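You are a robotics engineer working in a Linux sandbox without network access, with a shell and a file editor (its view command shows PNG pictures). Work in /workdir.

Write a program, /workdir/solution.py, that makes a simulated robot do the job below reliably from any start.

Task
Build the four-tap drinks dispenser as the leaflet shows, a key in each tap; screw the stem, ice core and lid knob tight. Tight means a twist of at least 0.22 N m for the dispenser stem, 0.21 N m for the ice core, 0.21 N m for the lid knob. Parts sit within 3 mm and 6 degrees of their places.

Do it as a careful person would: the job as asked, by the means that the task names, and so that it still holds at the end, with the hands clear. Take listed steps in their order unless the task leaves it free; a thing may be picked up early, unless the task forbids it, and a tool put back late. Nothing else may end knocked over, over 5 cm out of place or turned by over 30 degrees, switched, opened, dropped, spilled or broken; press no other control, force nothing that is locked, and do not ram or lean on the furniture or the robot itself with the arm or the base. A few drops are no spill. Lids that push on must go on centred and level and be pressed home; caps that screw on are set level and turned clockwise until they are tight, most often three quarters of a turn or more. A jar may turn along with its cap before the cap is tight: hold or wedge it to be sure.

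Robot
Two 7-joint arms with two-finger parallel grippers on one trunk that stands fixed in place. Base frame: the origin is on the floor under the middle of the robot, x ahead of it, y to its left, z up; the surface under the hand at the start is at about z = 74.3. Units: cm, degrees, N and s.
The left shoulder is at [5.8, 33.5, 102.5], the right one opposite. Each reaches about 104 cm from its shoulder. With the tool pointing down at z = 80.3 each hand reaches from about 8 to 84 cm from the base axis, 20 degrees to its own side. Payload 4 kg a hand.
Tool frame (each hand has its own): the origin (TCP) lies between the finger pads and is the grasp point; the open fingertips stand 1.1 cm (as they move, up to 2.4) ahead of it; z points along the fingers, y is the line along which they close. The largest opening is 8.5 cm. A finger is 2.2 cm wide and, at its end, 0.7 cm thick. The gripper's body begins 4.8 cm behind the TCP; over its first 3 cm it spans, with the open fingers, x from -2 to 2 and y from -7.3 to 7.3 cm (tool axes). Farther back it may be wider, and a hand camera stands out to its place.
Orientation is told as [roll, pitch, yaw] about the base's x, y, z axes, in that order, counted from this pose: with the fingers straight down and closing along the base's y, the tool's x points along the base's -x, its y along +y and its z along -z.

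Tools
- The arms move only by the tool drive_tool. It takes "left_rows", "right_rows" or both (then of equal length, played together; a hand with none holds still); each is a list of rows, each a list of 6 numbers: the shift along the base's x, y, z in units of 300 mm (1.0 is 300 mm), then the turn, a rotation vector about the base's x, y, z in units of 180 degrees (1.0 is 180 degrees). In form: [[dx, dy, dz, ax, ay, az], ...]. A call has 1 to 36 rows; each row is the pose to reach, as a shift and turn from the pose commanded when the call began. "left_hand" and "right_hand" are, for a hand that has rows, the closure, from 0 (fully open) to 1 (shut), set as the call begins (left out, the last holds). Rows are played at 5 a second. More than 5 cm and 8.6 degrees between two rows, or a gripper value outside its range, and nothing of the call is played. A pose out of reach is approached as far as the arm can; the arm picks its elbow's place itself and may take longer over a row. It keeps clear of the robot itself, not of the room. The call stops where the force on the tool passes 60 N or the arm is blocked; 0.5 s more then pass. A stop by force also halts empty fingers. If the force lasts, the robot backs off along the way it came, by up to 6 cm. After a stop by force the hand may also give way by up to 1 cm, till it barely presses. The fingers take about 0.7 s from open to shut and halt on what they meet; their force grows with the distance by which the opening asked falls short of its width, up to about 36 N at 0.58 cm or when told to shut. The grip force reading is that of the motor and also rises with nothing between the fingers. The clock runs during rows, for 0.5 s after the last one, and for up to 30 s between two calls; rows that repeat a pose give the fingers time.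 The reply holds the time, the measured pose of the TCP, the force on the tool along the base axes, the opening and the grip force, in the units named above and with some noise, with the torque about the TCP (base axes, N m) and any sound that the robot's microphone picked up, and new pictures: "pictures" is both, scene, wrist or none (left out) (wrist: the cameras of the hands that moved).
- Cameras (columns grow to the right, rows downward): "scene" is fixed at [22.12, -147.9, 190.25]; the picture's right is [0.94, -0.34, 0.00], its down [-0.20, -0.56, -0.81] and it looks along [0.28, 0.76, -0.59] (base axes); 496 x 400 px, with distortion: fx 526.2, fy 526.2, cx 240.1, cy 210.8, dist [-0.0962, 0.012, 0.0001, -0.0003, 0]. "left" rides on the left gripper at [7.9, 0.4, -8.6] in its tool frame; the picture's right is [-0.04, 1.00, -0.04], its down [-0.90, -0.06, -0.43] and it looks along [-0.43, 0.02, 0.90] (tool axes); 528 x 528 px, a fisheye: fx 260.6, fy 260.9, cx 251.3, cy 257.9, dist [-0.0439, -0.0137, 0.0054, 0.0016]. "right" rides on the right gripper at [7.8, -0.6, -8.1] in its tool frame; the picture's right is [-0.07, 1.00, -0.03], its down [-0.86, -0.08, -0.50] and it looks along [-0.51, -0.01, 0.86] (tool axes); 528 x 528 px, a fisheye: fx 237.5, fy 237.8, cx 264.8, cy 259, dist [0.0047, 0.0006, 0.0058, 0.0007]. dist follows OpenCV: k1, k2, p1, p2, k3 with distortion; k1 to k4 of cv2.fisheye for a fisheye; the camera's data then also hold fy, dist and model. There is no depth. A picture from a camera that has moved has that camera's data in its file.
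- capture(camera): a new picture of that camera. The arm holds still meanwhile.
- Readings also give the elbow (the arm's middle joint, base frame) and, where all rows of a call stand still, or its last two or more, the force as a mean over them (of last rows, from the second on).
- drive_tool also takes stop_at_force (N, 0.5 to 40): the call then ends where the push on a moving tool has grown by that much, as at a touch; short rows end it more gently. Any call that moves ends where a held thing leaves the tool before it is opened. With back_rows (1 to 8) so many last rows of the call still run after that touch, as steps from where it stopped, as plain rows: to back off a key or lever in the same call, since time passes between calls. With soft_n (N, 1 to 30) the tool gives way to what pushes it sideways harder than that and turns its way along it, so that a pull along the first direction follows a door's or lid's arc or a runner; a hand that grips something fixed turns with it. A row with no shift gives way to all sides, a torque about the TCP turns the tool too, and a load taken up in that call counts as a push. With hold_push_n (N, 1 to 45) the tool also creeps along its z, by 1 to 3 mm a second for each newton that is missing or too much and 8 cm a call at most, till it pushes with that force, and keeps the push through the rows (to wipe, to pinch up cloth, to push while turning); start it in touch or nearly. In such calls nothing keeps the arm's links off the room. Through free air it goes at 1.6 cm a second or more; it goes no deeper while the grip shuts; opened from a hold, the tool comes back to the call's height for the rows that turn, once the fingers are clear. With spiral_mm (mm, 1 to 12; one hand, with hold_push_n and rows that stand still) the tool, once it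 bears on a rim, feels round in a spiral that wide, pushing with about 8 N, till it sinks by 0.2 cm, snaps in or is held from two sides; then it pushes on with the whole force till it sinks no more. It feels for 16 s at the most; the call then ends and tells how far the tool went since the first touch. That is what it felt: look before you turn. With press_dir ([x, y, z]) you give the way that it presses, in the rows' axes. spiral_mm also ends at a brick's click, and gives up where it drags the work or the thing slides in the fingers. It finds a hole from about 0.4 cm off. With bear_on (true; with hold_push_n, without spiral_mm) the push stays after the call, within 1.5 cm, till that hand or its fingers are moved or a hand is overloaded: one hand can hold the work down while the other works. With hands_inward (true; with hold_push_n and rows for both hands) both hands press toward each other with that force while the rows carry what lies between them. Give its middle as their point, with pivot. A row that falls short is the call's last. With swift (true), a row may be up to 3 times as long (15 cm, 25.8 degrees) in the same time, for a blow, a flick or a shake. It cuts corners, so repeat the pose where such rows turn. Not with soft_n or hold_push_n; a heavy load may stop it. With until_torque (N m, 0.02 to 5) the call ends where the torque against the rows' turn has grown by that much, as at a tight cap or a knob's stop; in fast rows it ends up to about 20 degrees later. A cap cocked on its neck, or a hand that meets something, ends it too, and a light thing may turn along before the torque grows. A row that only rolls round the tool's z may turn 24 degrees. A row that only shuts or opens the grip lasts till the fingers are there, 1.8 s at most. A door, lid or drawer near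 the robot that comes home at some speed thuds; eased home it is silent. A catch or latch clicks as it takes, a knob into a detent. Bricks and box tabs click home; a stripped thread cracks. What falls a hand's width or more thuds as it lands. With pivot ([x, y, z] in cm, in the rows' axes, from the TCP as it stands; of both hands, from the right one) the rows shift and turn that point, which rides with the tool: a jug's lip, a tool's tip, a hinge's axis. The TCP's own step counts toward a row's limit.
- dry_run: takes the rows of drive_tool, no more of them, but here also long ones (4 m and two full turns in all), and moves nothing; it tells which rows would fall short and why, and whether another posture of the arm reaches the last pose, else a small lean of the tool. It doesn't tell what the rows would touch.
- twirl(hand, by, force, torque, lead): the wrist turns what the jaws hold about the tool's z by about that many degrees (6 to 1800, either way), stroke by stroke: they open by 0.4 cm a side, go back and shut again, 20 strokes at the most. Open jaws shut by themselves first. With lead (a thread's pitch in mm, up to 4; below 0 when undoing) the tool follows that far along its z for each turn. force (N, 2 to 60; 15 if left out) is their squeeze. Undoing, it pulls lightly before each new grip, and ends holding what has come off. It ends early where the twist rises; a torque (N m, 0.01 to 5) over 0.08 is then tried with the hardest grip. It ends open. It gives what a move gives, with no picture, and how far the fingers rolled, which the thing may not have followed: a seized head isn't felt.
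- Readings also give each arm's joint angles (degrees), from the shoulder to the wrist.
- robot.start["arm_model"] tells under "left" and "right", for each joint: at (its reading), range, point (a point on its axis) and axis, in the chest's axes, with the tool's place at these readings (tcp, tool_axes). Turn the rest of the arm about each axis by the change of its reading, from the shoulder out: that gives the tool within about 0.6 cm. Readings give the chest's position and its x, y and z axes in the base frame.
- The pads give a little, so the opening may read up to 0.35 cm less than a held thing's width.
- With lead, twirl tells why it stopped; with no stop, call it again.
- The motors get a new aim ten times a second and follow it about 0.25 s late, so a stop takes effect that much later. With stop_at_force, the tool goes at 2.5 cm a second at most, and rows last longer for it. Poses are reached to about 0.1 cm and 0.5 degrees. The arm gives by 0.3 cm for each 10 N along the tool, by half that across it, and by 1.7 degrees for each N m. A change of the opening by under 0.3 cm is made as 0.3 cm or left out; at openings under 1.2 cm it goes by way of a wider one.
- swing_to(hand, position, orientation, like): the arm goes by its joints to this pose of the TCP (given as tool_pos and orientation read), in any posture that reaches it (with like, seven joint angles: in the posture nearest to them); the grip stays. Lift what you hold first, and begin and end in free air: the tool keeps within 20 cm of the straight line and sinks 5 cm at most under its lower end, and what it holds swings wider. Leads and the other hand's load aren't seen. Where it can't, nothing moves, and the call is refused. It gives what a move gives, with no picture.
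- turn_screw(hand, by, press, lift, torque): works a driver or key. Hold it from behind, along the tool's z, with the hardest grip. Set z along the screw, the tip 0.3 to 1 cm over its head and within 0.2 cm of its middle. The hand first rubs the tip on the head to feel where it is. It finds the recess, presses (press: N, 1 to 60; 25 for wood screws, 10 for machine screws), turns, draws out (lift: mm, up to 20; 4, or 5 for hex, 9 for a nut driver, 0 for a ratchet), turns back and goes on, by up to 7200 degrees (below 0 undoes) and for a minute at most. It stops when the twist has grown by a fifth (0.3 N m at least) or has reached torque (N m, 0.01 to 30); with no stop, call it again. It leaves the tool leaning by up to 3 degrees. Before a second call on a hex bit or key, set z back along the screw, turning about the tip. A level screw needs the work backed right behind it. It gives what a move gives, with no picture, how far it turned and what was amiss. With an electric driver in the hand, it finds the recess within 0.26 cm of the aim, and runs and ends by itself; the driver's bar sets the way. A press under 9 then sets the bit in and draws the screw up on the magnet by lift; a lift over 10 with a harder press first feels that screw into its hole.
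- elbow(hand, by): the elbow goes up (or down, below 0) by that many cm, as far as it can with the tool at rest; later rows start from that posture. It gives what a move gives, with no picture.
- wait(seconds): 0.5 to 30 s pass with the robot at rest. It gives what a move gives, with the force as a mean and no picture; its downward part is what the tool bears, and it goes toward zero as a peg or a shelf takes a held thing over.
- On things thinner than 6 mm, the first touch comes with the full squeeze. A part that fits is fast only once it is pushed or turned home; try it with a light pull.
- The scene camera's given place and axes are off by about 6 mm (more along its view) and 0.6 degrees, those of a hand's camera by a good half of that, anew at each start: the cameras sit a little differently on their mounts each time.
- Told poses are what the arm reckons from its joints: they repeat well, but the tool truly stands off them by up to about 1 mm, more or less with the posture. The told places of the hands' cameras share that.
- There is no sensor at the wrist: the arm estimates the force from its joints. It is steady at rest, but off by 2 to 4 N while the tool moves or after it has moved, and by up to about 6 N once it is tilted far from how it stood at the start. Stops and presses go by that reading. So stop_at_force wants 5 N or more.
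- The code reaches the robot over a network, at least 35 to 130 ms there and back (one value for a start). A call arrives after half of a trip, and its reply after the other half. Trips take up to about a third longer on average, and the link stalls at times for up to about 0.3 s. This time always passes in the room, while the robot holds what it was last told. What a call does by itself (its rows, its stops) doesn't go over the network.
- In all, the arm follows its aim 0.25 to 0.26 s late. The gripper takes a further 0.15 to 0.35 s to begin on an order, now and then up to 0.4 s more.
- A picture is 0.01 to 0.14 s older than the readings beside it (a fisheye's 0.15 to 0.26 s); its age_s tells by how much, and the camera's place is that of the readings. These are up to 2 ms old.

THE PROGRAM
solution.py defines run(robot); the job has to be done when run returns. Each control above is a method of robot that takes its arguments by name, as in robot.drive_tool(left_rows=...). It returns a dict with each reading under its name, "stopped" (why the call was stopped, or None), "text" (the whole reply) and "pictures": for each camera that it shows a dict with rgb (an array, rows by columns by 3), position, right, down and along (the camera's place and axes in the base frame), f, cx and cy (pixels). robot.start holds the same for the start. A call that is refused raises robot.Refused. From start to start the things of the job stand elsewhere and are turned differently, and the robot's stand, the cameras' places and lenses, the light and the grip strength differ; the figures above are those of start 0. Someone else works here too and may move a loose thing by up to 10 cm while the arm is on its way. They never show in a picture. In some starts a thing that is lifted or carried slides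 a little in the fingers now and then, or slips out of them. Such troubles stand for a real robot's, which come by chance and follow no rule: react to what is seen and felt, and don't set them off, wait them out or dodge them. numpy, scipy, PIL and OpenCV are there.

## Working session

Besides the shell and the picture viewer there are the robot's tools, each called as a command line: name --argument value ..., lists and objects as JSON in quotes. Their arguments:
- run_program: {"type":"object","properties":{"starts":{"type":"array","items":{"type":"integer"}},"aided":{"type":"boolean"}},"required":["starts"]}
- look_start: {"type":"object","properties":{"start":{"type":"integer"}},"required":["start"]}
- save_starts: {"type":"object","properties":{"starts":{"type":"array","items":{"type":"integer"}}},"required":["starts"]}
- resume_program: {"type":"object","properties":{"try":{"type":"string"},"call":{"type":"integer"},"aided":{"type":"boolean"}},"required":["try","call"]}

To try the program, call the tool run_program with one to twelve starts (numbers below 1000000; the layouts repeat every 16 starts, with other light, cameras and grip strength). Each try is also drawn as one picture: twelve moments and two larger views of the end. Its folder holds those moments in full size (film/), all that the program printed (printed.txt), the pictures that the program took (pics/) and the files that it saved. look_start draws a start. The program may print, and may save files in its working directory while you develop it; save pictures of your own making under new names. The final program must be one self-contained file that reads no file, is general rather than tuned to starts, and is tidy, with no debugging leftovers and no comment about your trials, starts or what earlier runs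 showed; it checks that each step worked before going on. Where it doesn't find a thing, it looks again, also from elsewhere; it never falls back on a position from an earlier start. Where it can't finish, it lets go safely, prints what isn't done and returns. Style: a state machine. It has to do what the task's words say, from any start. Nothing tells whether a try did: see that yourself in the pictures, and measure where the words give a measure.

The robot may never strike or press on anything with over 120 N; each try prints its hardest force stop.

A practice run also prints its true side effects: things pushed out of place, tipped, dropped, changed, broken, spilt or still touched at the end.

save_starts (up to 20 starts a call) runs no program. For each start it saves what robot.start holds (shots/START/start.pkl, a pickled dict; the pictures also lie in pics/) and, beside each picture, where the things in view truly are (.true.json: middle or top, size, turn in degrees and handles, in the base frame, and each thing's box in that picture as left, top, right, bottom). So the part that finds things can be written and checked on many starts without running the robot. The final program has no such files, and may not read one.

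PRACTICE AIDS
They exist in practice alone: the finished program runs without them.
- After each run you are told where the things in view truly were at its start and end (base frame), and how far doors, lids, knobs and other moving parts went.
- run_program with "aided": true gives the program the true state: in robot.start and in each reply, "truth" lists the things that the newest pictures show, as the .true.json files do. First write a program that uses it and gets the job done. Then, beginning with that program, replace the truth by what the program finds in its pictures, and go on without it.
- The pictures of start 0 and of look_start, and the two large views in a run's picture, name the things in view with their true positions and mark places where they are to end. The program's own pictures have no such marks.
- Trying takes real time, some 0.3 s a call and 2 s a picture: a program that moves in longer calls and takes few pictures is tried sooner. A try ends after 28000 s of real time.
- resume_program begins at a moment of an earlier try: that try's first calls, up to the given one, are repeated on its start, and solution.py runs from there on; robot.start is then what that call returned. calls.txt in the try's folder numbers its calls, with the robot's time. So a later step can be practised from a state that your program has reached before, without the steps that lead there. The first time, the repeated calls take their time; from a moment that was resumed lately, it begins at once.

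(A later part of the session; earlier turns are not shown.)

```bash
cd /workdir; cat dev/src/80_machine.py
```

```text
# ---------------------------------------------------------------- the state machine

# Hand poses (x, y, z, yaw, tilt) of the left and the right arm from which the table is surveyed.
SURVEY = [((50, 30, 104, 170, 28), (50, -22, 104, 190, 28)),
          ((76, 30, 103, 180, 28), (74, -26, 104, 180, 28)),
          ((74, 2, 103, 165, 30), (74, -56, 104, 170, 28)),
          ((54, 0, 102, 160, 20), (52, -54, 102, 170, 20)),
          ((60, 12, 98, 60, 0), (60, -40, 98, 70, 0)),
          ((62, 24, 96, 170, 0), (62, -28, 96, 190, 0)),
          ((60, 16, 98, 280, 0), (60, -22, 98, 310, 0))]
ELBOW_UP = {"left": [-10, 2, -10, 112, -6, 38, 12], "right": [-5, 4, -20, 111, 8, 38, -12]}
SEARCH = [(55, -62), (78, -58), (82, -34), (56, -38), (56, -14), (82, -10), (56, 10), (82, 14), (80, 38), (56, 34)]
# Where to try again with a part that has caught: so far along the pads, and so far along the closing line.
PROBES = [(0, 0), (-0.1, 0), (-0.05, 0.17), (-0.05, -0.17), (-0.25, 0), (0.15, 0), (0, 0), (0.3, 0)]
STROKE, THREAD_PITCH, LIGHT_SQUEEZE = 262.0, 0.175, 0.2
MOST_STROKES = 20
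MOST_TRIES = 28
MOST_SEARCHES = 3
# How many degrees a key may seem askew before it is pushed square, round by round.
ASKEW_LIMITS = (3.0, 4.5, 6.0, 6.0)


def hand_pose(x, y, z, yaw, tilt):
    return frame([x, y, z], tool_axes(yaw, tilt))


def elsewhere(attempt, distance):
    """A level shift that is nil at first and then points another way with each attempt."""
    return distance * min(attempt, 1) * heading(43 + 137 * attempt)


class State(Enum):
    SURVEY = auto()
    PLAN = auto()
    FIND = auto()
    APPROACH = auto()
    GRASP = auto()
    DRAW = auto()
    LIFT = auto()
    AIM = auto()
    LOWER = auto()
    SCREW = auto()
    RELEASE = auto()
    TIP = auto()
    CHECK = auto()
    INSPECT = auto()
    SQUARE = auto()
    RECOVER = auto()
    FINISH = auto()
    DONE = auto()


class Builder:
    """The state machine. Each state is a method that returns the next state."""

    def __init__(self, robot):
        self.body = Body(robot)
        self.arm = self.body.arms[1]
        self.scene = self.planner = self.move = None
        self.held = None          # the pose of the part in the hand, in the tool's frame
        self.origin = None        # where that part was taken from
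        self.misses = 0           # how often it failed to go in since then
        self.shaken = False       # whether a part has been tightened since all keys were seen in their taps
        self.nudged = 0           # how often keys were pushed square since that tightening
        self.tries = Counter()    # moves and setbacks, for each step of the leaflet
        self.searches = Counter()  # searches of the whole table that were in vain, for each kind

    def run(self):
        state = State.SURVEY
        while state is not State.DONE:
            try:
                state = getattr(self, state.name.lower())()
            except (Setback, ValueError, IndexError) as setback:
                print(f"{self.step.kind}, {state.name.lower()}: {setback}")
                self.tries[self.progress] += 1
                if isinstance(setback, Slipped) and self.held is not None:
                    self.note_fall()
                if state is State.FINISH:
                    state = State.DONE
                else:
                    state = State.RECOVER if self.tries[self.progress] < MOST_TRIES + 4 else State.FINISH

    # ------------------------------------------------------------ helpers

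    @property
    def progress(self):
        return len(self.scene.built) if self.scene else 0

    @property
    def undone(self):
        """The leaflet's steps that are still to do."""
        built = Counter(PARTS[thing.kind] for thing in (self.scene.built if self.scene else ()))
        return list((Counter(LEAFLET) - built).elements())

    @property
    def step(self):
        return (self.undone + LEAFLET[-1:])[0]

    @property
    def part(self):
        return PARTS[self.move.thing.kind]

    def carried(self):
        """The held part, brought up to date with the hand."""
        self.move.thing.pose = self.arm.pose @ self.held
        return self.move.thing

    def note_fall(self):
        """The held part has fallen: expect it in its place if it was over that, else on the table."""
        thing, self.held = self.carried(), None
        fallen = thing.resting(np.r_[thing.middle[:2], self.scene.table.z]).pose
        thing.pose = self.move.goal if apart(thing.pose, self.move.goal) < 2 else fallen

    def balls(self, arm):
        """The hand's balls, with those of what it holds."""
        if self.held is None or arm is not self.arm:
            return np.vstack([hand_balls(round(gap, 1)) for gap in (arm.gap, FULL_GAP * (1 - arm.closure))])
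        skin = self.move.thing.moved(self.held).point(self.move.thing.shape.skin)
        return np.vstack([hand_balls(round(arm.gap, 1)), np.c_[skin, np.full(len(skin), 0.2)]])

    def obstacles(self, roaming=0.0):
        table = [0, 0, 200, self.scene.table.z]
        return np.vstack([self.scene.pillars([] if self.held is None else [self.move.thing], roaming), table])

    def route(self, goal, arm=None):
        arm = arm or self.arm
        return arm.route(goal, self.balls(arm), self.obstacles(ROAMING))

    def raised(self, pose, least, roaming=0.0):
        """The pose, raised by at least so much and till the hand is clear of everything."""
        needed = lift_needed(pose[None], self.balls(self.arm), self.obstacles(roaming), 1.0)[0]
        return shifted(pose, UP * max(least, needed))

    def way_out(self, pose):
        """Poses that lead from this one, at the part, to where nothing built hangs over the hand or what it holds."""
        roof = [thing.pillars() for thing in self.scene.roof(self.move.thing)]
        way, step = [pose], -BACK_OFF * pose[:3, 2]
        while roof and clearance(way[-1][None], self.balls(self.arm), np.vstack(roof))[0] < 1.1:
            way.append(shifted(way[-1], step))
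            step = 1.5 * heading(bearing(way[-1][:3, 3] - self.scene.built[0].at))
        return way

    def down_to(self, pose):
        """Rows' poses that go across till they are over a nearby pose, and then straight down on it."""
        over = shifted(pose, max((self.arm.aim - pose)[2, 3], 0.6) * UP)
        return self.arm.route(over, self.balls(self.arm), self.obstacles(), 0.5) + straight(over, pose) + [pose]

    def park(self, arm):
        goal = hand_pose(38, 65 * arm.outward, 108, 180 + 40 * arm.outward, 5)
        if apart(arm.pose, goal) > 2:
            arm.go(self.route(goal, arm))
        if arm.twisted:
            arm.swing(goal, ELBOW_UP[arm.side])

    def take_arm(self, arm):
        """Work with this arm, with the other one out of its way."""
        for other in self.body.arms:
            if other is not arm or arm.twisted:
                self.park(other)
        self.arm = arm

    def take_nearest_arm(self, point):
        self.take_arm(min(self.body.arms, key=lambda arm: np.linalg.norm(point - arm.shoulder)))

    def open_hand(self, by):
        self.arm.ask_gap(self.move.width + by)
        self.arm.stay(4)

    def shut_hand(self, squeeze=FULL_GAP, **options):
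        self.arm.ask_gap(self.move.width - squeeze)
        self.arm.stay(6, **options)
        if abs(self.arm.gap - self.move.width) > 0.35:
            raise Setback("the fingers did not close on it")

    def look_from(self, pose, roaming=0.0):
        """A picture from as near to a pose as the arm's reach and the things around allow."""
        for reach in np.linspace(EASY_REACH + 1, FULL_REACH, 3):
            pose = self.raised(self.arm.within_reach(pose, reach), 0, roaming)
        return self.arm.look(self.route(pose))

    def look_around(self, point):
        """Three pictures of what lies round a point."""
        self.take_nearest_arm(point)
        arm, views, out = self.arm, [], bearing(point - self.arm.shoulder)
        arm.ask_gap(0)
        for side in (-1, 0, 1):
            x, y, _ = point - (17 if side else 14) * heading(out + 85 * side)
            z = max(self.scene.table.z + 21, point[2] + 12)
            views.append(self.look_from(hand_pose(x, y, z, out + 180 + 25 * side, 26), ROAMING))
        return views

    def vantage(self, aligned, target):
        """A pose near the aligned one from which the camera looks steeply past the held part at the target's top."""
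        arm, over = self.arm, self.raised(aligned, target.top[2] + 1.0 - self.move.goal[2, 3])
        marks = target.top + np.array([1.2 * heading(a) - z * UP for a in range(0, 360, 60) for z in (0, 1.5)])
        steepest = (target.top - arm.last_view.from_pose(over).eye) * [1, 1, 0]
        shifts = shifts_within(15, 1.5)
        for shift in sorted(shifts, key=lambda s: np.linalg.norm(s - steepest) + 0.6 * np.linalg.norm(s)):
            pose = shifted(over, shift)
            view, part = arm.last_view.from_pose(pose), self.move.thing.moved(pose @ self.held)
            hidden = [solid.hides(part.local(marks), part.local(view.eye)) for solid in part.shape.solids]
            if view.sees(marks).all() and not np.any(hidden) and arm.posture(self.raised(pose, 0))[0] < FULL_REACH:
                return self.raised(pose, 0)
        return over

    def check_hold(self, view):
        """See whether the part has slid in the fingers, and if so, how it sits now."""
        if self.arm.gap < self.move.width - 0.35:
            raise Slipped("it is no longer in the fingers")
        pads = place(view.tool, (fingertip(self.move.width) - 0.7) * UP)
        self.held = np.linalg.inv(view.tool) @ refit_held(self.carried(), view, pads, self.part.play).pose

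    def follow_stack(self, support, view, hiding):
        """See where a built part is now and move the others and the goal with it. Returns how far off it was."""
        seen = settle(support, [view], 0.6, hiding)
        if seen.match < LEAST_MATCH:
            nearby = np.linalg.norm((PLACES - support.at)[..., :2], axis=-1) < ROAMING + 2
            guesses = candidates(standing(support.kind, support.at[2], support.size), [view], nearby, 4)
            seen = best([seen] + [settle(guess, [view], 1.0, hiding) for guess in guesses])
            if not seen.certain:
                raise Setback(f"the {support.kind} is not where it was")
        change, distance = seen.pose @ np.linalg.inv(support.pose), apart(seen.pose, support.pose)
        self.move.goal = change @ self.move.goal
        for thing in self.scene.built:
            thing.pose = change @ thing.pose
        return distance

    def target(self):
        """What the held part has to go on or into."""
        support = self.scene.named(self.part.support)
        if self.part.kind == "key":
            return Thing("tap", frame([*self.move.goal[:2, 3], support.at[2]]), support.size)
        return self.scene.named("stem") if self.part.kind == "seal" else support

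    def nudges(self):
        """The strokes of the next round of pushing keys square."""
        rounds_left = self.nudged < len(ASKEW_LIMITS)
        return self.planner.nudges(self.scene.askew(ASKEW_LIMITS[self.nudged])) if rounds_left else []

    # ------------------------------------------------------------ states

    def survey(self):
        """Look over the whole table with both hands, calibrate their cameras and find the parts."""
        arms, views, aside = self.body.arms, [], elsewhere(self.tries[0], 3.0)
        for arm, pose in zip(arms, SURVEY[0]):
            arm.swing(shifted(hand_pose(*pose), aside), ELBOW_UP[arm.side])
            arm.ask_gap(0)
        for poses in SURVEY:
            goals = {arm: shifted(hand_pose(*pose), aside) for arm, pose in zip(arms, poses)}
            self.body.play({arm: eased(partial(between, arm.aim, goal, spin=arm.spin_to(goal))) + [goal] * 2
                            for arm, goal in goals.items()}, pictures="wrist")
            views += [arm.view() for arm in arms]
        self.scene = Scene(views, {arm.side: arm.mount for arm in arms})
        self.planner = Planner(self.scene, arms)
        return State.PLAN

    def plan(self):
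        """Choose the next move toward the leaflet's next step."""
        scene, step, self.move = self.scene, self.step, None
        self.tries[self.progress] += 1
        if self.tries[self.progress] >= MOST_TRIES or not (self.undone or self.shaken):
            return State.FINISH
        if (self.shaken and step.kind != "key") or any(map(scene.at_tap, scene.lost)):
            return State.INSPECT
        if not scene.waiting(step.kind) or scene.missing - set(self.searches):
            return State.FIND
        for thing in scene.waiting(step.kind):
            if scene.built and not step.twist and self.planner.seated(thing):
                scene.build(thing)
                return State.PLAN
        move = self.planner.advance(step.kind)
        if move is None:
            scene.lose(scene.waiting(step.kind)[0])
            raise Setback("no hand can get at it")
        self.take_arm(move.arm)
        self.move = move
        return State.APPROACH

    def find(self):
        """Look again for the missing parts: round where they were last, then all over the table."""
        scene, points = self.scene, [thing.middle for thing in self.scene.lost]
        table = [np.r_[xy, scene.table.z] + elsewhere(self.searches[self.step.kind], 8.0) for xy in SEARCH]
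        points += sorted(table, key=lambda point: min((np.linalg.norm(point - last) for last in points), default=0))
        while scene.missing and points:
            views = self.look_around(points[0])
            points = [point for point in points if np.linalg.norm(point - points[0]) > 7]
            scene.review(views)
            scene.regain(views)
        scene.lost, self.planner.site = [], None
        self.searches = Counter({kind: self.searches[kind] + 1 for kind in scene.missing})
        if scene.waiting(self.step.kind):
            return State.PLAN
        if self.searches[self.step.kind] >= MOST_SEARCHES:
            return State.FINISH
        return State.INSPECT if self.shaken else State.PLAN

    def approach(self):
        """Come over the part and see exactly where it is now, and that its neighbours have stayed."""
        arm, move, scene, thing = self.arm, self.move, self.scene, self.move.thing
        arm.ask_gap(max(move.width + OPENING, 6.5))
        for roaming in (ROAMING, 0):
            pose = self.raised(self.way_out(thing.pose @ move.grip)[-1], 4.0, roaming)
            if roaming or np.linalg.norm((arm.aim - pose)[:3, 3]) > 1.5:
                view = arm.look(self.route(arm.within_reach(pose, FULL_REACH)) if roaming else straight(arm.aim, pose))
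                scene.review([view], [thing])
                if not roaming or best_views(thing, [view], 1):
                    scene.follow(thing, view)
                if scene.lost:
                    return State.PLAN
        if thing.kind == "foot" and move.to_seat and np.linalg.norm(thing.at - move.goal[:3, 3]) < 0.8:
            scene.build(thing)
            return State.PLAN
        return State.GRASP

    def grasp(self):
        """Close the fingers on the part, and see how it sits in them."""
        arm, move, thing = self.arm, self.move, self.move.thing
        pose = thing.pose @ move.grip
        self.planner.failed.append(pose)
        arm.ask_gap(move.width + move.opening)
        way = [shifted(pose, 3.5 * thing.pose[:3, 2]), pose] if self.part.rim else self.way_out(pose)[::-1]
        over = shifted(way[0], (arm.aim - way[0])[2, 3] * UP)
        arm.go(straight(arm.aim, over) + [over] * 3)
        arm.follow(straight(arm.aim, *way), stop_at_force=12)
        if np.linalg.norm((arm.pose - pose)[:3, 3]) > 0.45:
            raise Setback("the fingers met something")
        self.shut_hand(pictures="wrist")
        self.planner.failed.pop()
        view, closing = arm.view(), pose[:3, 1]
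        self.origin, self.misses = thing.pose, 0
        thing.pose = shifted(thing.pose, closing * (closing @ (arm.pose - pose)[:3, 3]))
        if not self.part.rim:
            spread = np.array([0.1, 0.1, 0, 0.3, 0.3, 3 if thing.kind == "tap ring" else 0])
            thing.pose = refine(thing, [view], spread, self.scene.near(thing), pivot=thing.at).pose
        self.held = np.linalg.inv(arm.pose) @ thing.pose
        if self.part.rim:
            self.check_hold(view)
        if self.part.twist and move.to_seat and (np.abs(thing.at - move.goal[:3, 3]) < [2.3, 2.3, 1.0]).all():
            move.goal[:2, 3] = thing.at[:2]
            return State.SCREW
        return State.DRAW if move.drawn else State.LIFT

    def draw(self):
        """Slide the part along the table."""
        self.arm.go(straight(self.arm.aim, shifted(self.arm.aim, (self.move.goal - self.origin)[:3, 3])))
        return State.RELEASE

    def lift(self):
        """Take the part from under what hangs over it, lift it, and see that it has come along."""
        way = self.way_out(self.arm.aim)
        self.check_hold(self.arm.look(straight(*way, shifted(way[-1], 3.5 * UP))))
        return State.AIM

    def aim(self):
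        """Carry the part to where the camera sees both it and its goal, and measure both."""
        move, scene = self.move, self.scene
        aligned = move.goal @ np.linalg.inv(self.held)
        if not (move.to_seat and scene.built):
            self.check_hold(self.arm.look(self.route(self.raised(aligned, 3.0))))
            return State.LOWER
        view = self.arm.look(self.route(self.vantage(aligned, self.target())))
        self.check_hold(view)
        support = scene.named(self.part.support)
        hiding = [self.carried()] + scene.built[scene.built.index(support) + 1:]
        if self.follow_stack(support, view, hiding) > 1:
            return State.AIM
        if self.part.kind == "key":
            move.goal[:2, 3] = refine(self.target(), [view], np.array([0.03, 0.03, 0, 0, 0, 0]), hiding).at[:2]
        return State.LOWER

    def lower(self):
        """Line the part up over its goal and bring it down gently till it bears."""
        arm, move, part, size = self.arm, self.move, self.part, self.scene.size
        if not move.to_seat:
            part = Part(part.kind, 0.0, 1.0, "", part.width, part.tips, rub=NEVER)
        probe = turn(UP * bearing(arm.aim[:3, 0]))[:, :2] @ PROBES[self.misses % len(PROBES)]
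        home = shifted(move.goal, probe) @ np.linalg.inv(self.held)

        def height():
            return (arm.pose - home)[2, 3]

        arm.go(self.down_to(shifted(home, ((part.entry - part.seat) * size + 1.0) * UP)))
        miss = (move.goal[:3, 3] + probe - self.carried().at) * [1, 1, 0]
        arm.sink(height() - (0.9 if part.stir else part.stop * size), miss)
        if part.stir and height() < 1.4:
            arm.go(helix(shifted(arm.aim, (0.75 - height()) * UP), part.stir, 0.45))
            arm.sink(height() - part.stop, step=0.1)
        if height() > part.slack * size and self.misses >= part.rub:
            arm.stay(3, hold_push_n=8, spiral_mm=3, press_dir=[0, 0, -1])
        if height() > part.slack * size:
            raise Setback("it caught on the way down")
        return State.SCREW if part.twist else State.RELEASE

    def screw(self):
        """Turn the part clockwise, stroke by stroke, till it has twice running held more than the twist asked for.

        The ice core is spun home in a light grip that then slips, so as to rattle the keys as little as may be.
        """
        arm, start, proofs = self.arm, self.arm.pose, 0
        axis, self.held = (self.move.goal[:2, 3] + self.carried().at[:2]) / 2, None
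        angles = np.arange(0, np.clip(arm.roll + ROLL_LIMIT, 40, 150), ROW_TURN)
        arm.follow([turned(arm.aim, -angle * UP, np.r_[axis, 0]) for angle in angles], hold_push_n=5)
        for _ in range(MOST_STROKES):
            if yaw_between(start, arm.pose) > 70:
                axis = pivot_between(start, arm.pose)
            loaded = arm.read("ft_torque")[2]
            self.open_hand(1.4)
            proofs = proofs + 1 if loaded - arm.read("ft_torque")[2] > self.part.twist + 0.04 else 0
            if proofs == 2:
                self.move.goal[:2, 3] = axis
                return State.CHECK
            centred = frame([*axis, arm.pose[2, 3]], tool_axes(yaw_and_tilt(arm.pose)[0]))
            back = rolled(centred, -15 if proofs else arm.roll - ROLL_LIMIT)
            arm.go([centred] + back)
            arm.go(back[-1:])
            spin = self.part.kind == "ice core" and not proofs
            self.shut_hand(LIGHT_SQUEEZE if spin else FULL_GAP)
            start = arm.pose
            with suppress(Slipped):
                if spin:
                    arm.follow(rolled(arm.aim, STROKE, pitch=THREAD_PITCH))
                    self.shut_hand()
                elif not proofs:
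                    arm.follow(rolled(arm.aim, STROKE, 10), hold_push_n=5, until_torque=0.3)
                arm.follow(rolled(arm.aim, self.part.proof, 2.1))
        raise Setback("it did not get tight")

    def release(self):
        self.carried()
        self.held = None
        self.open_hand(1.2)
        return State.TIP if round(lean(self.move.goal)) == TIPPING_LEAN else State.CHECK

    def tip(self):
        """Draw the fingers slowly from under a part that stands on its edge, so that it sinks flat; then look."""
        arm, away = self.arm, heading(bearing(-self.arm.aim[:3, 2]))
        self.scene.lose(self.move.thing)
        arm.go([self.raised(shifted(arm.aim, distance * away), 0) for distance in np.linspace(0.3, 9, 30)])
        return State.PLAN

    def check(self):
        """Rise from the part and see that it stays where it belongs."""
        arm, move, scene, thing = self.arm, self.move, self.scene, self.move.thing
        thing.pose = move.goal
        view, others = arm.look(straight(arm.aim, self.raised(arm.aim, 4.0))), scene.near(thing)
        if thing.kind == "key" and move.to_seat:
            seen = key_in(move.goal, thing.size, view, others)
        else:
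            seen = settle(thing, [view], 0.6, others)
        if not seen or seen.match < LEAST_MATCH or (move.to_seat and apart(seen.pose, move.goal) > 0.35):
            raise Setback("it is not in its place")
        thing.pose = (level_or_cocked(seen, view) if thing.kind == "lid" and move.to_seat else seen).pose
        if move.to_seat and lean(thing.pose) < 2.5:
            scene.build(thing)
            if self.part.twist and PARTS["key"] not in self.undone:
                self.shaken, self.nudged = True, 0
        return State.PLAN

    def inspect(self):
        """Look along the blade of each key, as tightening a part can shake the keys round or out."""
        self.take_nearest_arm(self.scene.built[0].at)
        self.arm.ask_gap(0)
        views = []
        for seat in self.scene.key_seats:
            poses = [seat @ frame([3.2 * end, -4.5, 6.5], tool_axes(270 - 60 * end)) for end in (1, -1)]
            views.append(self.look_from(min(poses, key=lambda pose: abs(self.arm.posture(pose)[3]))))
        self.scene.review_keys(views)
        if self.nudges():
            return State.SQUARE
        self.shaken = self.step.kind == "key"
        return State.PLAN

    def square(self):
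        """Push the blades of askew keys crosswise with the sides of the fingertips."""
        nudges, self.nudged = self.nudges(), self.nudged + 1
        for arm, (*stroke, back) in nudges:
            self.take_arm(arm)
            arm.ask_gap(NUDGE_GAP)
            arm.go(self.route(stroke[0]))
            for pose in stroke[1:]:
                arm.follow(list(between(arm.aim, pose, np.linspace(0.1, 1, 10))), stop_at_force=6)
            arm.go(straight(arm.aim, back) + [back])
        return State.INSPECT

    def recover(self):
        """After a setback: aim a held part anew or take it back; else let go, rise and look for it."""
        arm, move = self.arm, self.move
        if move is None:
            return State.PLAN if self.scene else State.SURVEY
        way = self.way_out(arm.aim)
        if self.held is None:
            self.open_hand(move.opening)
            self.scene.lose(move.thing)
            clear = self.raised(way[-1], 0.5)
            arm.go(straight(*way, clear, arm.within_reach(self.raised(clear, 0.5, ROAMING), FULL_REACH)))
            return State.PLAN
        self.misses += 1
        if self.misses >= self.part.offers or self.tries[self.progress] >= MOST_TRIES:
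            move.goal, move.to_seat = self.origin, False
        arm.go(straight(*way, self.raised(way[-1], 1.0)))
        return State.AIM

    def finish(self):
        """Take the hands clear and tell what is left undone."""
        askew = self.scene.askew(ASKEW_LIMITS[-1]) if self.scene else []
        undone = [part.kind for part in self.undone] + ["squaring a key"] * len(askew)
        print("Not done: " + ", ".join(undone) if undone else "The dispenser is built.")
        if self.held is not None:
            self.arm.follow(straight(self.arm.aim, shifted(self.arm.aim, -30 * UP)), stop_at_force=6)
            self.release()
        for arm in self.body.arms if self.scene else ():
            self.park(arm)
        return State.DONE


def run(robot):
    Builder(robot).run()
```

```bash
cd /workdir; cat dev/src/50_find.py
```

```text
# ---------------------------------------------------------------- finding things

MAP_LOW, MAP_HIGH, MAP_STEP = np.array([30.0, -96.0]), np.array([118.0, 80.0]), 0.16
PLACES = level_grid(MAP_LOW, MAP_HIGH, 2 * MAP_STEP, 0)
CELLS, LAYER = 320, 0.6
ROUGH_TABLE_HEIGHT = 74.3
LEAST_MATCH = 0.22
ROAMING = 10.0


def find_grid(views, z):
    """The drip grid, known by its crowd of dots."""
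    dots = np.vstack([bright_dots(view, np.r_[view.eye[:2], z + DOT_HEIGHT], 22) for view in views])
    if len(dots) < 30:
        return None
    middle = dots[cKDTree(dots).query_ball_point(dots, 7.5, return_length=True).argmax()]
    crowd = dots[np.linalg.norm(dots - middle, axis=1) < 11]
    middle = np.percentile(crowd, (4, 96), axis=0).mean(0)
    grid = Thing("drip grid", frame(middle - DOT_HEIGHT * UP), 1.0)
    readings = [reading for view in best_views(grid, views, 4) if (reading := read_dots(view, grid, 2.5))]
    return max(readings, key=lambda reading: len(reading[1]))[0] if readings else None


def outline_spectra(guess):
    """The Fourier transforms of a thing's level edges as seen from above, by their layer."""
    points, tangents = guess.shape.edges(guess.local(guess.middle + [0.1, 0.1, 200]))
    points, tangents = guess.point(points), tangents @ guess.pose[:3, :3].T
    across = (tangents[:, 0] - 1j * tangents[:, 1]) ** 2 / len(points)
    index = np.round((points - guess.middle)[:, :2] / MAP_STEP).astype(int)
    layers, spectra = np.round(points[:, 2] / LAYER).astype(int), {}
    for layer in np.unique(layers):
        outline = np.zeros((CELLS, CELLS), np.complex64)
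        np.add.at(outline, tuple(index[layers == layer].T), across[layers == layer])
        spectra[layer] = fft.fft2(outline).conj()
    return spectra


class Overhead(dict):
    """The Fourier transforms of a view's edges on level layers round the point under the camera."""

    def __init__(self, view, z):
        super().__init__()
        corner = np.round((view.eye[:2] - MAP_LOW) / (2 * MAP_STEP)).astype(int) - CELLS // 4
        corner = np.clip(corner, 0, np.array(PLACES.shape[:2]) - CELLS // 2)
        low = PLACES[tuple(corner)]
        self.view, self.window = view, tuple(slice(c, c + CELLS // 2) for c in corner)
        self.plane = level_grid(low, low + (CELLS - 0.5) * MAP_STEP, MAP_STEP, 0)
        ground = self.plane[::2, ::2] + z * UP
        clear = ndimage.uniform_filter(sample(view.clear_mask, view.project(ground)), 25)
        self.weight = clear ** 4 * np.exp(-((ground - view.eye)[..., :2] ** 2).sum(-1) / 17 ** 2)

    def __missing__(self, layer):
        view, pixels = self.view, self.view.project(self.plane + layer * LAYER * UP)
        directions = edge_directions(sample(view.smooth, pixels), view.grain)[1]
        self[layer] = fft.fft2((directions[..., 0] + 1j * directions[..., 1]) * sample(view.clear_mask, pixels))
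        return self[layer]

    def votes(self, outline):
        """How well an outline shows at each place of the window."""
        response = fft.ifft2(sum(self[layer] * outline[layer] for layer in outline)).real
        return self.weight * cv2.dilate(response, np.ones((5, 5)))[::2, ::2]


def candidates(guesses, views, allowed, count, ways=1):
    """Guesses moved to the allowed places where their outlines show best, with so many of them to a place."""
    overheads, peaks, found = [Overhead(view, guesses[0].floor) for view in views], [], []
    weights = np.full(allowed.shape, 0.15, np.float32)
    for overhead in overheads:
        weights[overhead.window] += overhead.weight
    for guess in guesses:
        outline, score = outline_spectra(guess), np.zeros_like(weights)
        for overhead in overheads:
            score[overhead.window] += overhead.votes(outline)
        score = cv2.blur(score / weights, (3, 3)) * allowed
        high = (score == cv2.dilate(score, np.ones((9, 9)))) & (score > 0.02)
        peaks += sorted(zip(score[high], PLACES[high], [guess] * high.sum()), key=lambda peak: -peak[0])[:count]
    for _, spot, guess in sorted(peaks, key=lambda peak: -peak[0]):
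        if len(found) < count and sum(np.linalg.norm((other.middle - spot)[:2]) < 2 for other in found) < ways:
            found.append(guess.resting(spot + guess.floor * UP))
    return found


def off_colour(thing, view):
    """From 0 to 2: how unlike the thing's colour the picture is where its main solid should be."""
    skin = thing.shape.solids[0].skin()
    inner = thing.point(0.7 * skin + 0.15 * (skin.min(0) + skin.max(0)))
    tint = np.median(tints(sample(view.smooth, view.project(inner))), axis=0)
    return min(2.0, float((((tint - thing.shape.tint) / [0.25, 0.35, 0.6]) ** 2).sum()))


def unhidden(thing, views, others):
    """The share of a thing's edges in the views that the other things do not hide."""
    return sum(len(thing.edges(view, others)[0]) / (len(thing.edges(view)[0]) + 1) for view in views) / len(views)


def confirm(thing, views, others=()):
    """The thing where its nearest views place it, each on its own, rated by edges and colour."""
    views = best_views(thing, views, 4)
    if not views:
        return thing.moved(thing.pose)
    fits = [settle(thing, [view], 1.0, others) for view in views]
    found = thing.moved(frame(np.median([fit.at for fit in fits], axis=0), best(fits).pose[:3, :3]))
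    found.match = (sum(fit.match for fit in fits) / (len(fits) + 0.2)
                   - 0.1 * np.median([off_colour(fit, view) for fit, view in zip(fits, views)]))
    return found


def key_in(seat, size, view, others):
    """The key that the view shows at a seat, turned as it is; None if it shows the tap's bore better."""
    guesses = [Thing("key from above", pose, size) for pose in yawed(seat, 6)[:30]]
    key = search(guesses, [view], shifts_within(0.35, 0.07), others)[0]
    key = refine(key, [view], np.array([0.1, 0.1, 0, 0, 0, 5]), others)
    bore = settle(Thing("tap", shifted(seat, -TAP_FLOOR * size * UP), size), [view], 0.35)
    return replace(key, kind="key") if key.match > max(bore.match, LEAST_MATCH) else None


def key_stuck_in(seat, size, views, others):
    """The key that has jumped up from a seat and leans in the tap's mouth, if the views show such a one."""
    views = best_views(Thing("key", seat, size), views, 3) or views
    guesses = [Thing("key", seat @ frame(1.2 * size * UP, turn(18 * heading(way)) @ turn(UP * yaw)), size)
               for way, yaw in product(range(0, 360, 45), range(0, 180, 20))]
    guesses = search(guesses, views, shifts_within(0.36, 0.12, np.eye(3)), others, 3)
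    key = best([locate(guess, views, others) for guess in guesses])
    return key if key.match > 0.38 and 0.8 < key.at[2] - seat[2, 3] < 2.0 else None


def brass_on(grid, views, others):
    """The spot of the drip grid on which something of brass lies, if any, and the views that show that spot."""
    spots, shown, brass = grid.point(shifts_within(7.8, 0.15) + 2.0 * UP), [], []
    for view in views:
        hidden = [solid.hides(other.local(spots), other.local(view.eye))
                  for other in others for solid in other.shape.solids]
        shown.append(view.sees(spots) & (cKDTree(spots[np.any(hidden, axis=0)]).query(spots)[0] > 0.5))
        yellow = tints(sample(view.smooth, view.project(spots)))[:, 1]
        brass.append(shown[-1] & (yellow > np.median(np.r_[yellow[shown[-1]], BLACK[1]]) + 0.3))
    share = np.sum(brass, axis=0) / (np.sum(shown, axis=0) + 0.3)
    areas = np.array([share[near].sum() * 0.15 ** 2 for near in cKDTree(spots).query_ball_point(spots, 0.9)])
    n = areas.argmax()
    return spots[n], [view for view, seen in zip(views, shown) if seen[n] and areas[n] > 0.4]


def key_on(grid, views, others):
    """A key that lies on the drip grid, if any: its shank shows on the black, and its blade covers the dots."""
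    spot, views = brass_on(grid, views, others)
    if not views:
        return None
    spot[2] = grid.point(DOT_HEIGHT * UP)[2]
    guesses = [Thing("key", pose, grid.size).resting(spot + pose[:3, 2] * [0.7, 0.7, 0])
               for pose in yawed(frame(rotation=turn([SHAPES["key"].leans[0], 0, 0])), 10)]
    keys = [settle(key, views, 0.1, others) for key in search(guesses, views, shifts_within(0.7, 0.1), others, 8)]
    face = shifts_within(1, 0.2, np.array([[1.0, 0, 0], [0, 0, 0.5]])) + [0, 0.3, 2.9]
    for key in keys:
        key.match -= min(tints(sample(view.smooth, view.project(key.point(face))))[:, 2].std() for view in views)
    return best(keys) if best(keys).match > 0.12 else None


def at_rest(thing, z):
    """A thing put down on a level. A key that lies there rests on its collar and its blade."""
    spot = np.r_[thing.middle[:2], z]
    if thing.kind == "key" and 92 < lean(thing.pose) < 116:
        yaw = bearing(thing.pose[:3, 2]) + 90
        thing = thing.moved(frame(rotation=turn(UP * yaw) @ turn([thing.shape.leans[0], 0, 0])))
    return thing.resting(spot)


def standing(kind, z, size):
    """A kind of thing standing on a level, turned in every way that makes a difference."""
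    shape = SHAPES[kind]
    yaws = np.arange(0, 360 / shape.folds, shape.turns) if shape.folds else [0]
    return [Thing(kind, frame(z * UP, turn(UP * yaw)), size) for yaw in yaws]


def tumbled(kind, z, size):
    """The ways in which a kind of thing may have come to rest on a level, or on something low that stands there."""
    shape, guesses = SHAPES[kind], []
    for rise in (0, 1.5, 3.0):
        guesses += standing(kind, z + rise, size)
    for angle in shape.leans:
        count = 1 + int(min(5 * (shape.radius + shape.height), 60) * math.sin(math.radians(angle)))
        spins = np.arange(0, 90, 7.5) if shape.folds > 2 else [0]
        for yaw, spin in product(np.linspace(0, 360, count, endpoint=False), spins):
            thing = Thing(kind, frame(rotation=turn(UP * yaw) @ turn([angle, 0, 0]) @ turn(UP * spin)), size)
            guesses += [thing.resting((z + rise) * UP) for rise in ((0, 1.5, 3.0) if shape.radius < 2.5 else (0,))]
    return guesses


class Table:
    """The table's top, known by its colour, and the leaflet that stands on it."""
    STEP, LEAFLET_AREA, LEAFLET_HEIGHT = 0.5, 100.0, 28.0

    def __init__(self, views, grid):
        self.z = grid.at[2]
        self.ground = level_grid(MAP_LOW, MAP_HIGH, self.STEP, self.z)
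        middle = (np.abs(self.ground[..., 0] - grid.at[0]) < 12) & (np.abs(self.ground[..., 1]) < 35)
        votes, total = 0, 0.004
        for side in {view.side for view in views}:
            seen = [self._seen_in(view) for view in views if view.side == side]
            usual = np.median(np.vstack([tint[middle & (weight > 0.1)] for tint, weight in seen]), axis=0)
            for tint, weight in seen:
                votes += weight * (np.linalg.norm((tint - usual) * [1, 1, 0.15], axis=-1) < 0.11)
                total += weight
        self.bare = (votes / total).astype(np.float32)
        labels, _ = ndimage.label(ndimage.binary_opening(self.bare > 0.5, iterations=3))
        top = (labels == np.bincount(labels[middle & (labels > 0)]).argmax()).astype(np.uint8)
        cv2.fillConvexPoly(top, cv2.convexHull(cv2.findNonZero(top)), 1)
        self.margins = ndimage.distance_transform_edt(np.pad(top, 1))[1:-1, 1:-1].astype(np.float32) * self.STEP

    def _seen_in(self, view):
        pixels = view.project(self.ground)
        return (tints(sample(cv2.blur(view.rgb, (3, 3)), pixels)),
                (sample(view.clear_mask, pixels) > 0.99) * unit(view.eye - self.ground)[..., 2] ** 6)

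    def margin(self, points):
        """How far inside the table's edge the points lie."""
        return sample(self.margins, ((points[..., :2] - MAP_LOW) / self.STEP)[..., ::-1])

    def leaflet(self, things):
        """Pillars around whatever covers much of the table and is none of the things."""
        known = np.vstack([thing.pillars() for thing in things])
        covered = (self.bare < 0.3) & (self.margins > 0) & (room_at(self.ground, known) > 1.5)
        labels, _ = ndimage.label(ndimage.binary_opening(covered, iterations=4))
        large = (labels > 0) & (np.bincount(labels.ravel())[labels] * self.STEP ** 2 > self.LEAFLET_AREA)
        points = self.ground[::6, ::6][ndimage.binary_erosion(large, iterations=3)[::6, ::6]]
        return points[:, [0, 1, 2, 2]] * [1, 1, 0, 1] + [0, 0, 2.5, self.LEAFLET_HEIGHT]


class Scene:
    """What stands where: loose parts, the parts built so far, and the things to leave alone."""
    LARGE = ("foot", "drip pan", "tap ring", "globe", "strainer", "lid", "key block")
    SMALL = ("stem", "ice core", "knob", "seal")

    def __init__(self, views, mounts):
        grid = find_grid(views, ROUGH_TABLE_HEIGHT)
        if grid is None:
            raise Setback("the drip grid was not found")
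        grid = Thing(grid.kind, shifted(grid.pose, (ROUGH_TABLE_HEIGHT - grid.at[2]) * UP), 1.0)
        self.size, self.loose, self.built, self.fixtures, self.lost = 1.0, [grid], [], [], []
        self._calibrate(views, mounts)
        self.table, self.leaflet = Table(views, grid), np.zeros((0, 4))
        self._discover(self.LARGE, views, 3)
        self.leaflet = self.table.leaflet(self.things)
        for _ in range(2):
            self._calibrate(views, mounts)
        self.table.z = grid.at[2]
        self._discover(self.SMALL, views, 8)
        self._find_keys(views)
        if (seal := self.named("seal")) and seal.at[2] > self.table.z + 0.5:
            self.fixtures.append(Thing("seal rest", frame([*seal.at[:2], self.table.z]), self.size))

    def _calibrate(self, views, mounts):
        sightings = [(thing, view, *marks) for thing in self.loose for view in views
                     if thing.shape.tint != GLASS and (marks := read_marks(view, thing))]
        self.size = calibrate(sightings, mounts, self.size)
        for thing in self.things:
            thing.size = self.size
            thing.pose = shifted(thing.pose, (self.loose[0].at[2] - thing.at[2]) * UP)

    def _discover(self, kinds, views, tries):
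        """Add a standing thing of each of these kinds, where nothing else stands."""
        allowed, found = (self.table.margin(PLACES) > 1) & (room_at(PLACES, self.pillars()) > 0.8), []
        for kind in kinds:
            rises = [0, SHAPES["seal rest"].height] if kind == "seal" else [0]
            guesses = [guess for rise in rises for guess in standing(kind, self.table.z + rise * self.size, self.size)]
            found += [confirm(guess, views) for guess in candidates(guesses, views, allowed, tries)]
        self._adopt([thing for thing in found if thing.match > LEAST_MATCH])

    def _adopt(self, found):
        """Add the best find of each kind, unless a better one of another kind has its place."""
        added = []
        for thing in sorted(found, key=lambda thing: -thing.match - 0.02 * thing.shape.radius):
            if all(other.kind != thing.kind and room_at(thing.middle, other.pillars()) > 1 for other in added):
                added.append(thing)
                (self.fixtures if thing.shape.tint == WOOD else self.loose).append(thing)

    def _find_keys(self, views):
        """Add the keys that stand in the key block."""
        block = self.named("key block")
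        if block is None or not best_views(block, views, 1):
            return
        block.pose = settle(block, best_views(block, views, 4), 0.8).pose
        for slot in KEY_SLOTS:
            guesses = [key.moved(shifted(key.pose, block.point(slot))) for key in standing("key", 0, self.size)]
            showing = best_views(guesses[0], views, 4) or views
            key = settle(search(guesses, showing, shifts_within(0.3, 0.1), [block])[0], showing, 0.1, [block])
            if key.certain and "key" in self.missing:
                self.loose.append(key)

    def _find_key_on_grid(self, views):
        """Add a key that has fallen from its tap onto the drip grid."""
        grid = self.named("drip grid")
        if "key" in self.missing and self.named("tap ring") in self.built:
            above = [thing for thing in self.near(grid) if thing.floor > grid.floor]
            self.loose += filter(None, [key_on(grid, views, above)])

    @property
    def things(self):
        return self.built + self.loose + self.fixtures

    @property
    def missing(self):
        """The kinds of which fewer things are known than the job has."""
        needed = Counter([part.kind for part in LEAFLET] + ["key block"])
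        return set(needed - Counter(thing.kind for thing in self.things))

    @property
    def key_seats(self):
        """The poses of keys that stand crosswise in the taps."""
        ring = self.named("tap ring")
        return [frame([*ring.point(tap[:3, 3])[:2], ring.at[2] + TAP_FLOOR * self.size],
                      turn(UP * bearing((ring.pose @ tap)[:3, 1]))) for tap in TAPS]

    def askew(self, limit):
        """The built keys that are more than so many degrees from crosswise, each with its seat."""
        return [(key, seat) for key in self.built if key.kind == "key" for seat in self.key_seats
                if apart(key.pose, seat) < 1 and abs(key.pose[:3, 0] @ seat[:3, 1]) > math.radians(limit)]

    def at_tap(self, thing):
        """Whether a thing is a key up at the taps."""
        return thing.kind == "key" and thing.floor > self.table.z + 10

    def named(self, kind):
        return next((thing for thing in self.things if thing.kind == kind), None)

    def waiting(self, kind):
        return [thing for thing in self.loose if thing.kind == kind]

    def pillars(self, without=(), roaming=0.0):
        """Pillars around everything; those of loose parts wider by as much as someone may have moved them."""
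        return np.vstack([self.leaflet] + [thing.pillars() + [0, 0, roaming * (thing in self.loose), 0]
                                           for thing in self.things if thing not in without]
                         + [thing.pillars() + [0, 0, ROAMING, 0] for thing in self.lost if roaming])

    def roof(self, thing):
        """The built parts that hang over a thing, if it lies in or right beside the drip pan."""
        return [other for other in self.built if thing.middle[2] < min(other.floor - 1, self.table.z + 8)
                and apart(other.pose, thing.pose) < 9 + thing.radius]

    def near(self, thing):
        """The things that may hide some of a thing."""
        return [other for other in self.things if other is not thing and (rise := other.top[2] - thing.floor) > 0.2
                and np.linalg.norm((thing.middle - other.middle)[:2]) < thing.radius + other.radius + rise]

    def build(self, thing):
        self.loose.remove(thing)
        self.built.append(thing)

    def with_built(self, thing, pose):
        """The scene as it would be with a loose part built in at a pose."""
        scene = copy(self)
        scene.loose = [other for other in self.loose if other is not thing]
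        scene.built = self.built + [thing.moved(pose)]
        return scene

    def lose(self, thing):
        """Note that a thing is no longer where it was. A key at the block casts doubt on all that stands there."""
        doubtful, block = [thing], self.named("key block")
        if thing.kind == "key" and block and room_at(thing.middle, block.pillars()) < 1:
            doubtful = [block] + [key for key in self.waiting("key") if room_at(key.middle, block.pillars()) < 1]
        self.lost += doubtful
        for things in (self.built, self.loose, self.fixtures):
            things[:] = [other for other in things if other not in doubtful]

    def follow(self, thing, view):
        """Put a loose thing exactly where the view shows it. In the shade of the dispenser it shows but faintly."""
        seen = settle(thing, [view], 1.0, self.near(thing))
        if not seen.certain and thing.kind != "key":
            seen = settle(thing, [view], 3.0, self.near(thing))
        least = LEAST_MATCH * (0.6 if self.roof(thing) else 1) + 0.1 * apart(seen.pose, thing.pose)
        if not seen.certain and seen.match < least:
            raise Setback("it is not where it was")
        thing.pose = seen.pose

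    def review(self, views, without=()):
        """Lose the loose parts that these views should show well, and do not."""
        for thing in [thing for thing in self.loose if thing.kind != "key" and thing not in without]:
            good = [view for view in best_views(thing, views, 3) if unit(view.eye - thing.middle)[2] > 0.6
                    and unhidden(thing, [view], self.near(thing)) > 0.7]
            if good and max(settle(thing, [view], 0.6, self.near(thing)).match for view in good) < LEAST_MATCH:
                self.lose(thing)

    def review_keys(self, views):
        """From a view of each tap: how the ring is turned now, which taps have a key, and how these are turned."""
        ring, hiding = self.named("tap ring"), [thing for thing in self.built if thing.kind != "key"]
        guesses = [ring.moved(turned(ring.pose, UP * angle)) for angle in range(-45, 45)]
        ring.pose = settle(search(guesses, views, shifts_within(0.2, 0.1), hiding)[0], views, 0.1, hiding).pose
        self.built, self.lost = list(hiding), [thing for thing in self.lost if thing.kind != "key"]
        self.loose = [thing for thing in self.loose if not self.at_tap(thing)]
        for seat, view in zip(self.key_seats, views):
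            if key := key_stuck_in(seat, self.size, views, hiding):
                self.loose.append(key)
            elif key := key_in(seat, self.size, view, hiding):
                self.built.append(key.moved(frame(seat[:3, 3], key.pose[:3, :3])))
            else:
                self.lost.append(Thing("key", frame([*seat[:2, 3], self.table.z]), self.size))
        self._find_key_on_grid(views)
        self.lost = [thing for thing in self.lost if thing.kind in self.missing]

    def rated(self, guesses, views):
        """Fits from guesses at a stray thing, rated by edges and colour."""
        found = []
        for guess in guesses:
            if len(showing := best_views(guess, views, 3)) < 2:
                continue
            others = self.near(guess)
            thing = locate(guess, showing, others)
            if thing.kind == "key" and any(thing.share_inside(other) > 1 / 3 for other in others):
                continue
            thing.match *= min(1.0, unhidden(thing, showing, others) / 0.6)
            thing.match -= 0.1 * np.median([off_colour(thing, view) for view in showing])
            if lean(thing.pose) < (4 if thing.at[2] < self.table.z + 0.35 else 1.5):
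                thing.pose = uprighted(thing.pose, thing.middle)
            rise = thing.floor - self.table.z
            if rise < (0.8 if thing.kind == "globe" else 0.35):
                thing.pose = at_rest(thing, self.table.z).pose
            known = [other for other in self.things if other.kind == thing.kind]
            if rise > -0.6 and all(np.linalg.norm(thing.middle - other.middle) > 2 for other in known):
                found.append(thing)
        return found

    def strays(self, kind, views):
        """Rated fits of a kind of thing, however it has come to rest."""
        ways = tumbled(kind, self.table.z, self.size)
        allowed = (self.table.margin(PLACES) > 1) & (room_at(PLACES, self.leaflet) > 0)
        guesses = candidates(ways, views, allowed, 18, ways=3) + [thing for thing in self.lost if thing.kind == kind]
        if SHAPES[kind].radius < 2.5:
            guesses += candidates(ways, views, allowed & (room_at(PLACES, self.pillars()) > 0), 6, ways=2)
        found = self.rated(guesses, views)
        if found and (first := best(found)).match > LEAST_MATCH:
            guesses = [way.resting(np.r_[first.middle[:2], way.floor])
                       for way in ways if abs(way.floor - first.floor) < 1]
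            showing = best_views(first, views, 3) or views
            found += self.rated(search(guesses, showing, shifts_within(0.9, 0.15), keep=3), views)
        return found

    def regain(self, views):
        """Add the missing things that these views show."""
        if "key block" in self.missing:
            self._discover(["key block"], views, 3)
            self._find_keys(views)
        self._find_key_on_grid(views)
        self._adopt([thing for kind in sorted(self.missing - {"key block"})
                     for thing in self.strays(kind, views) if thing.certain])
```

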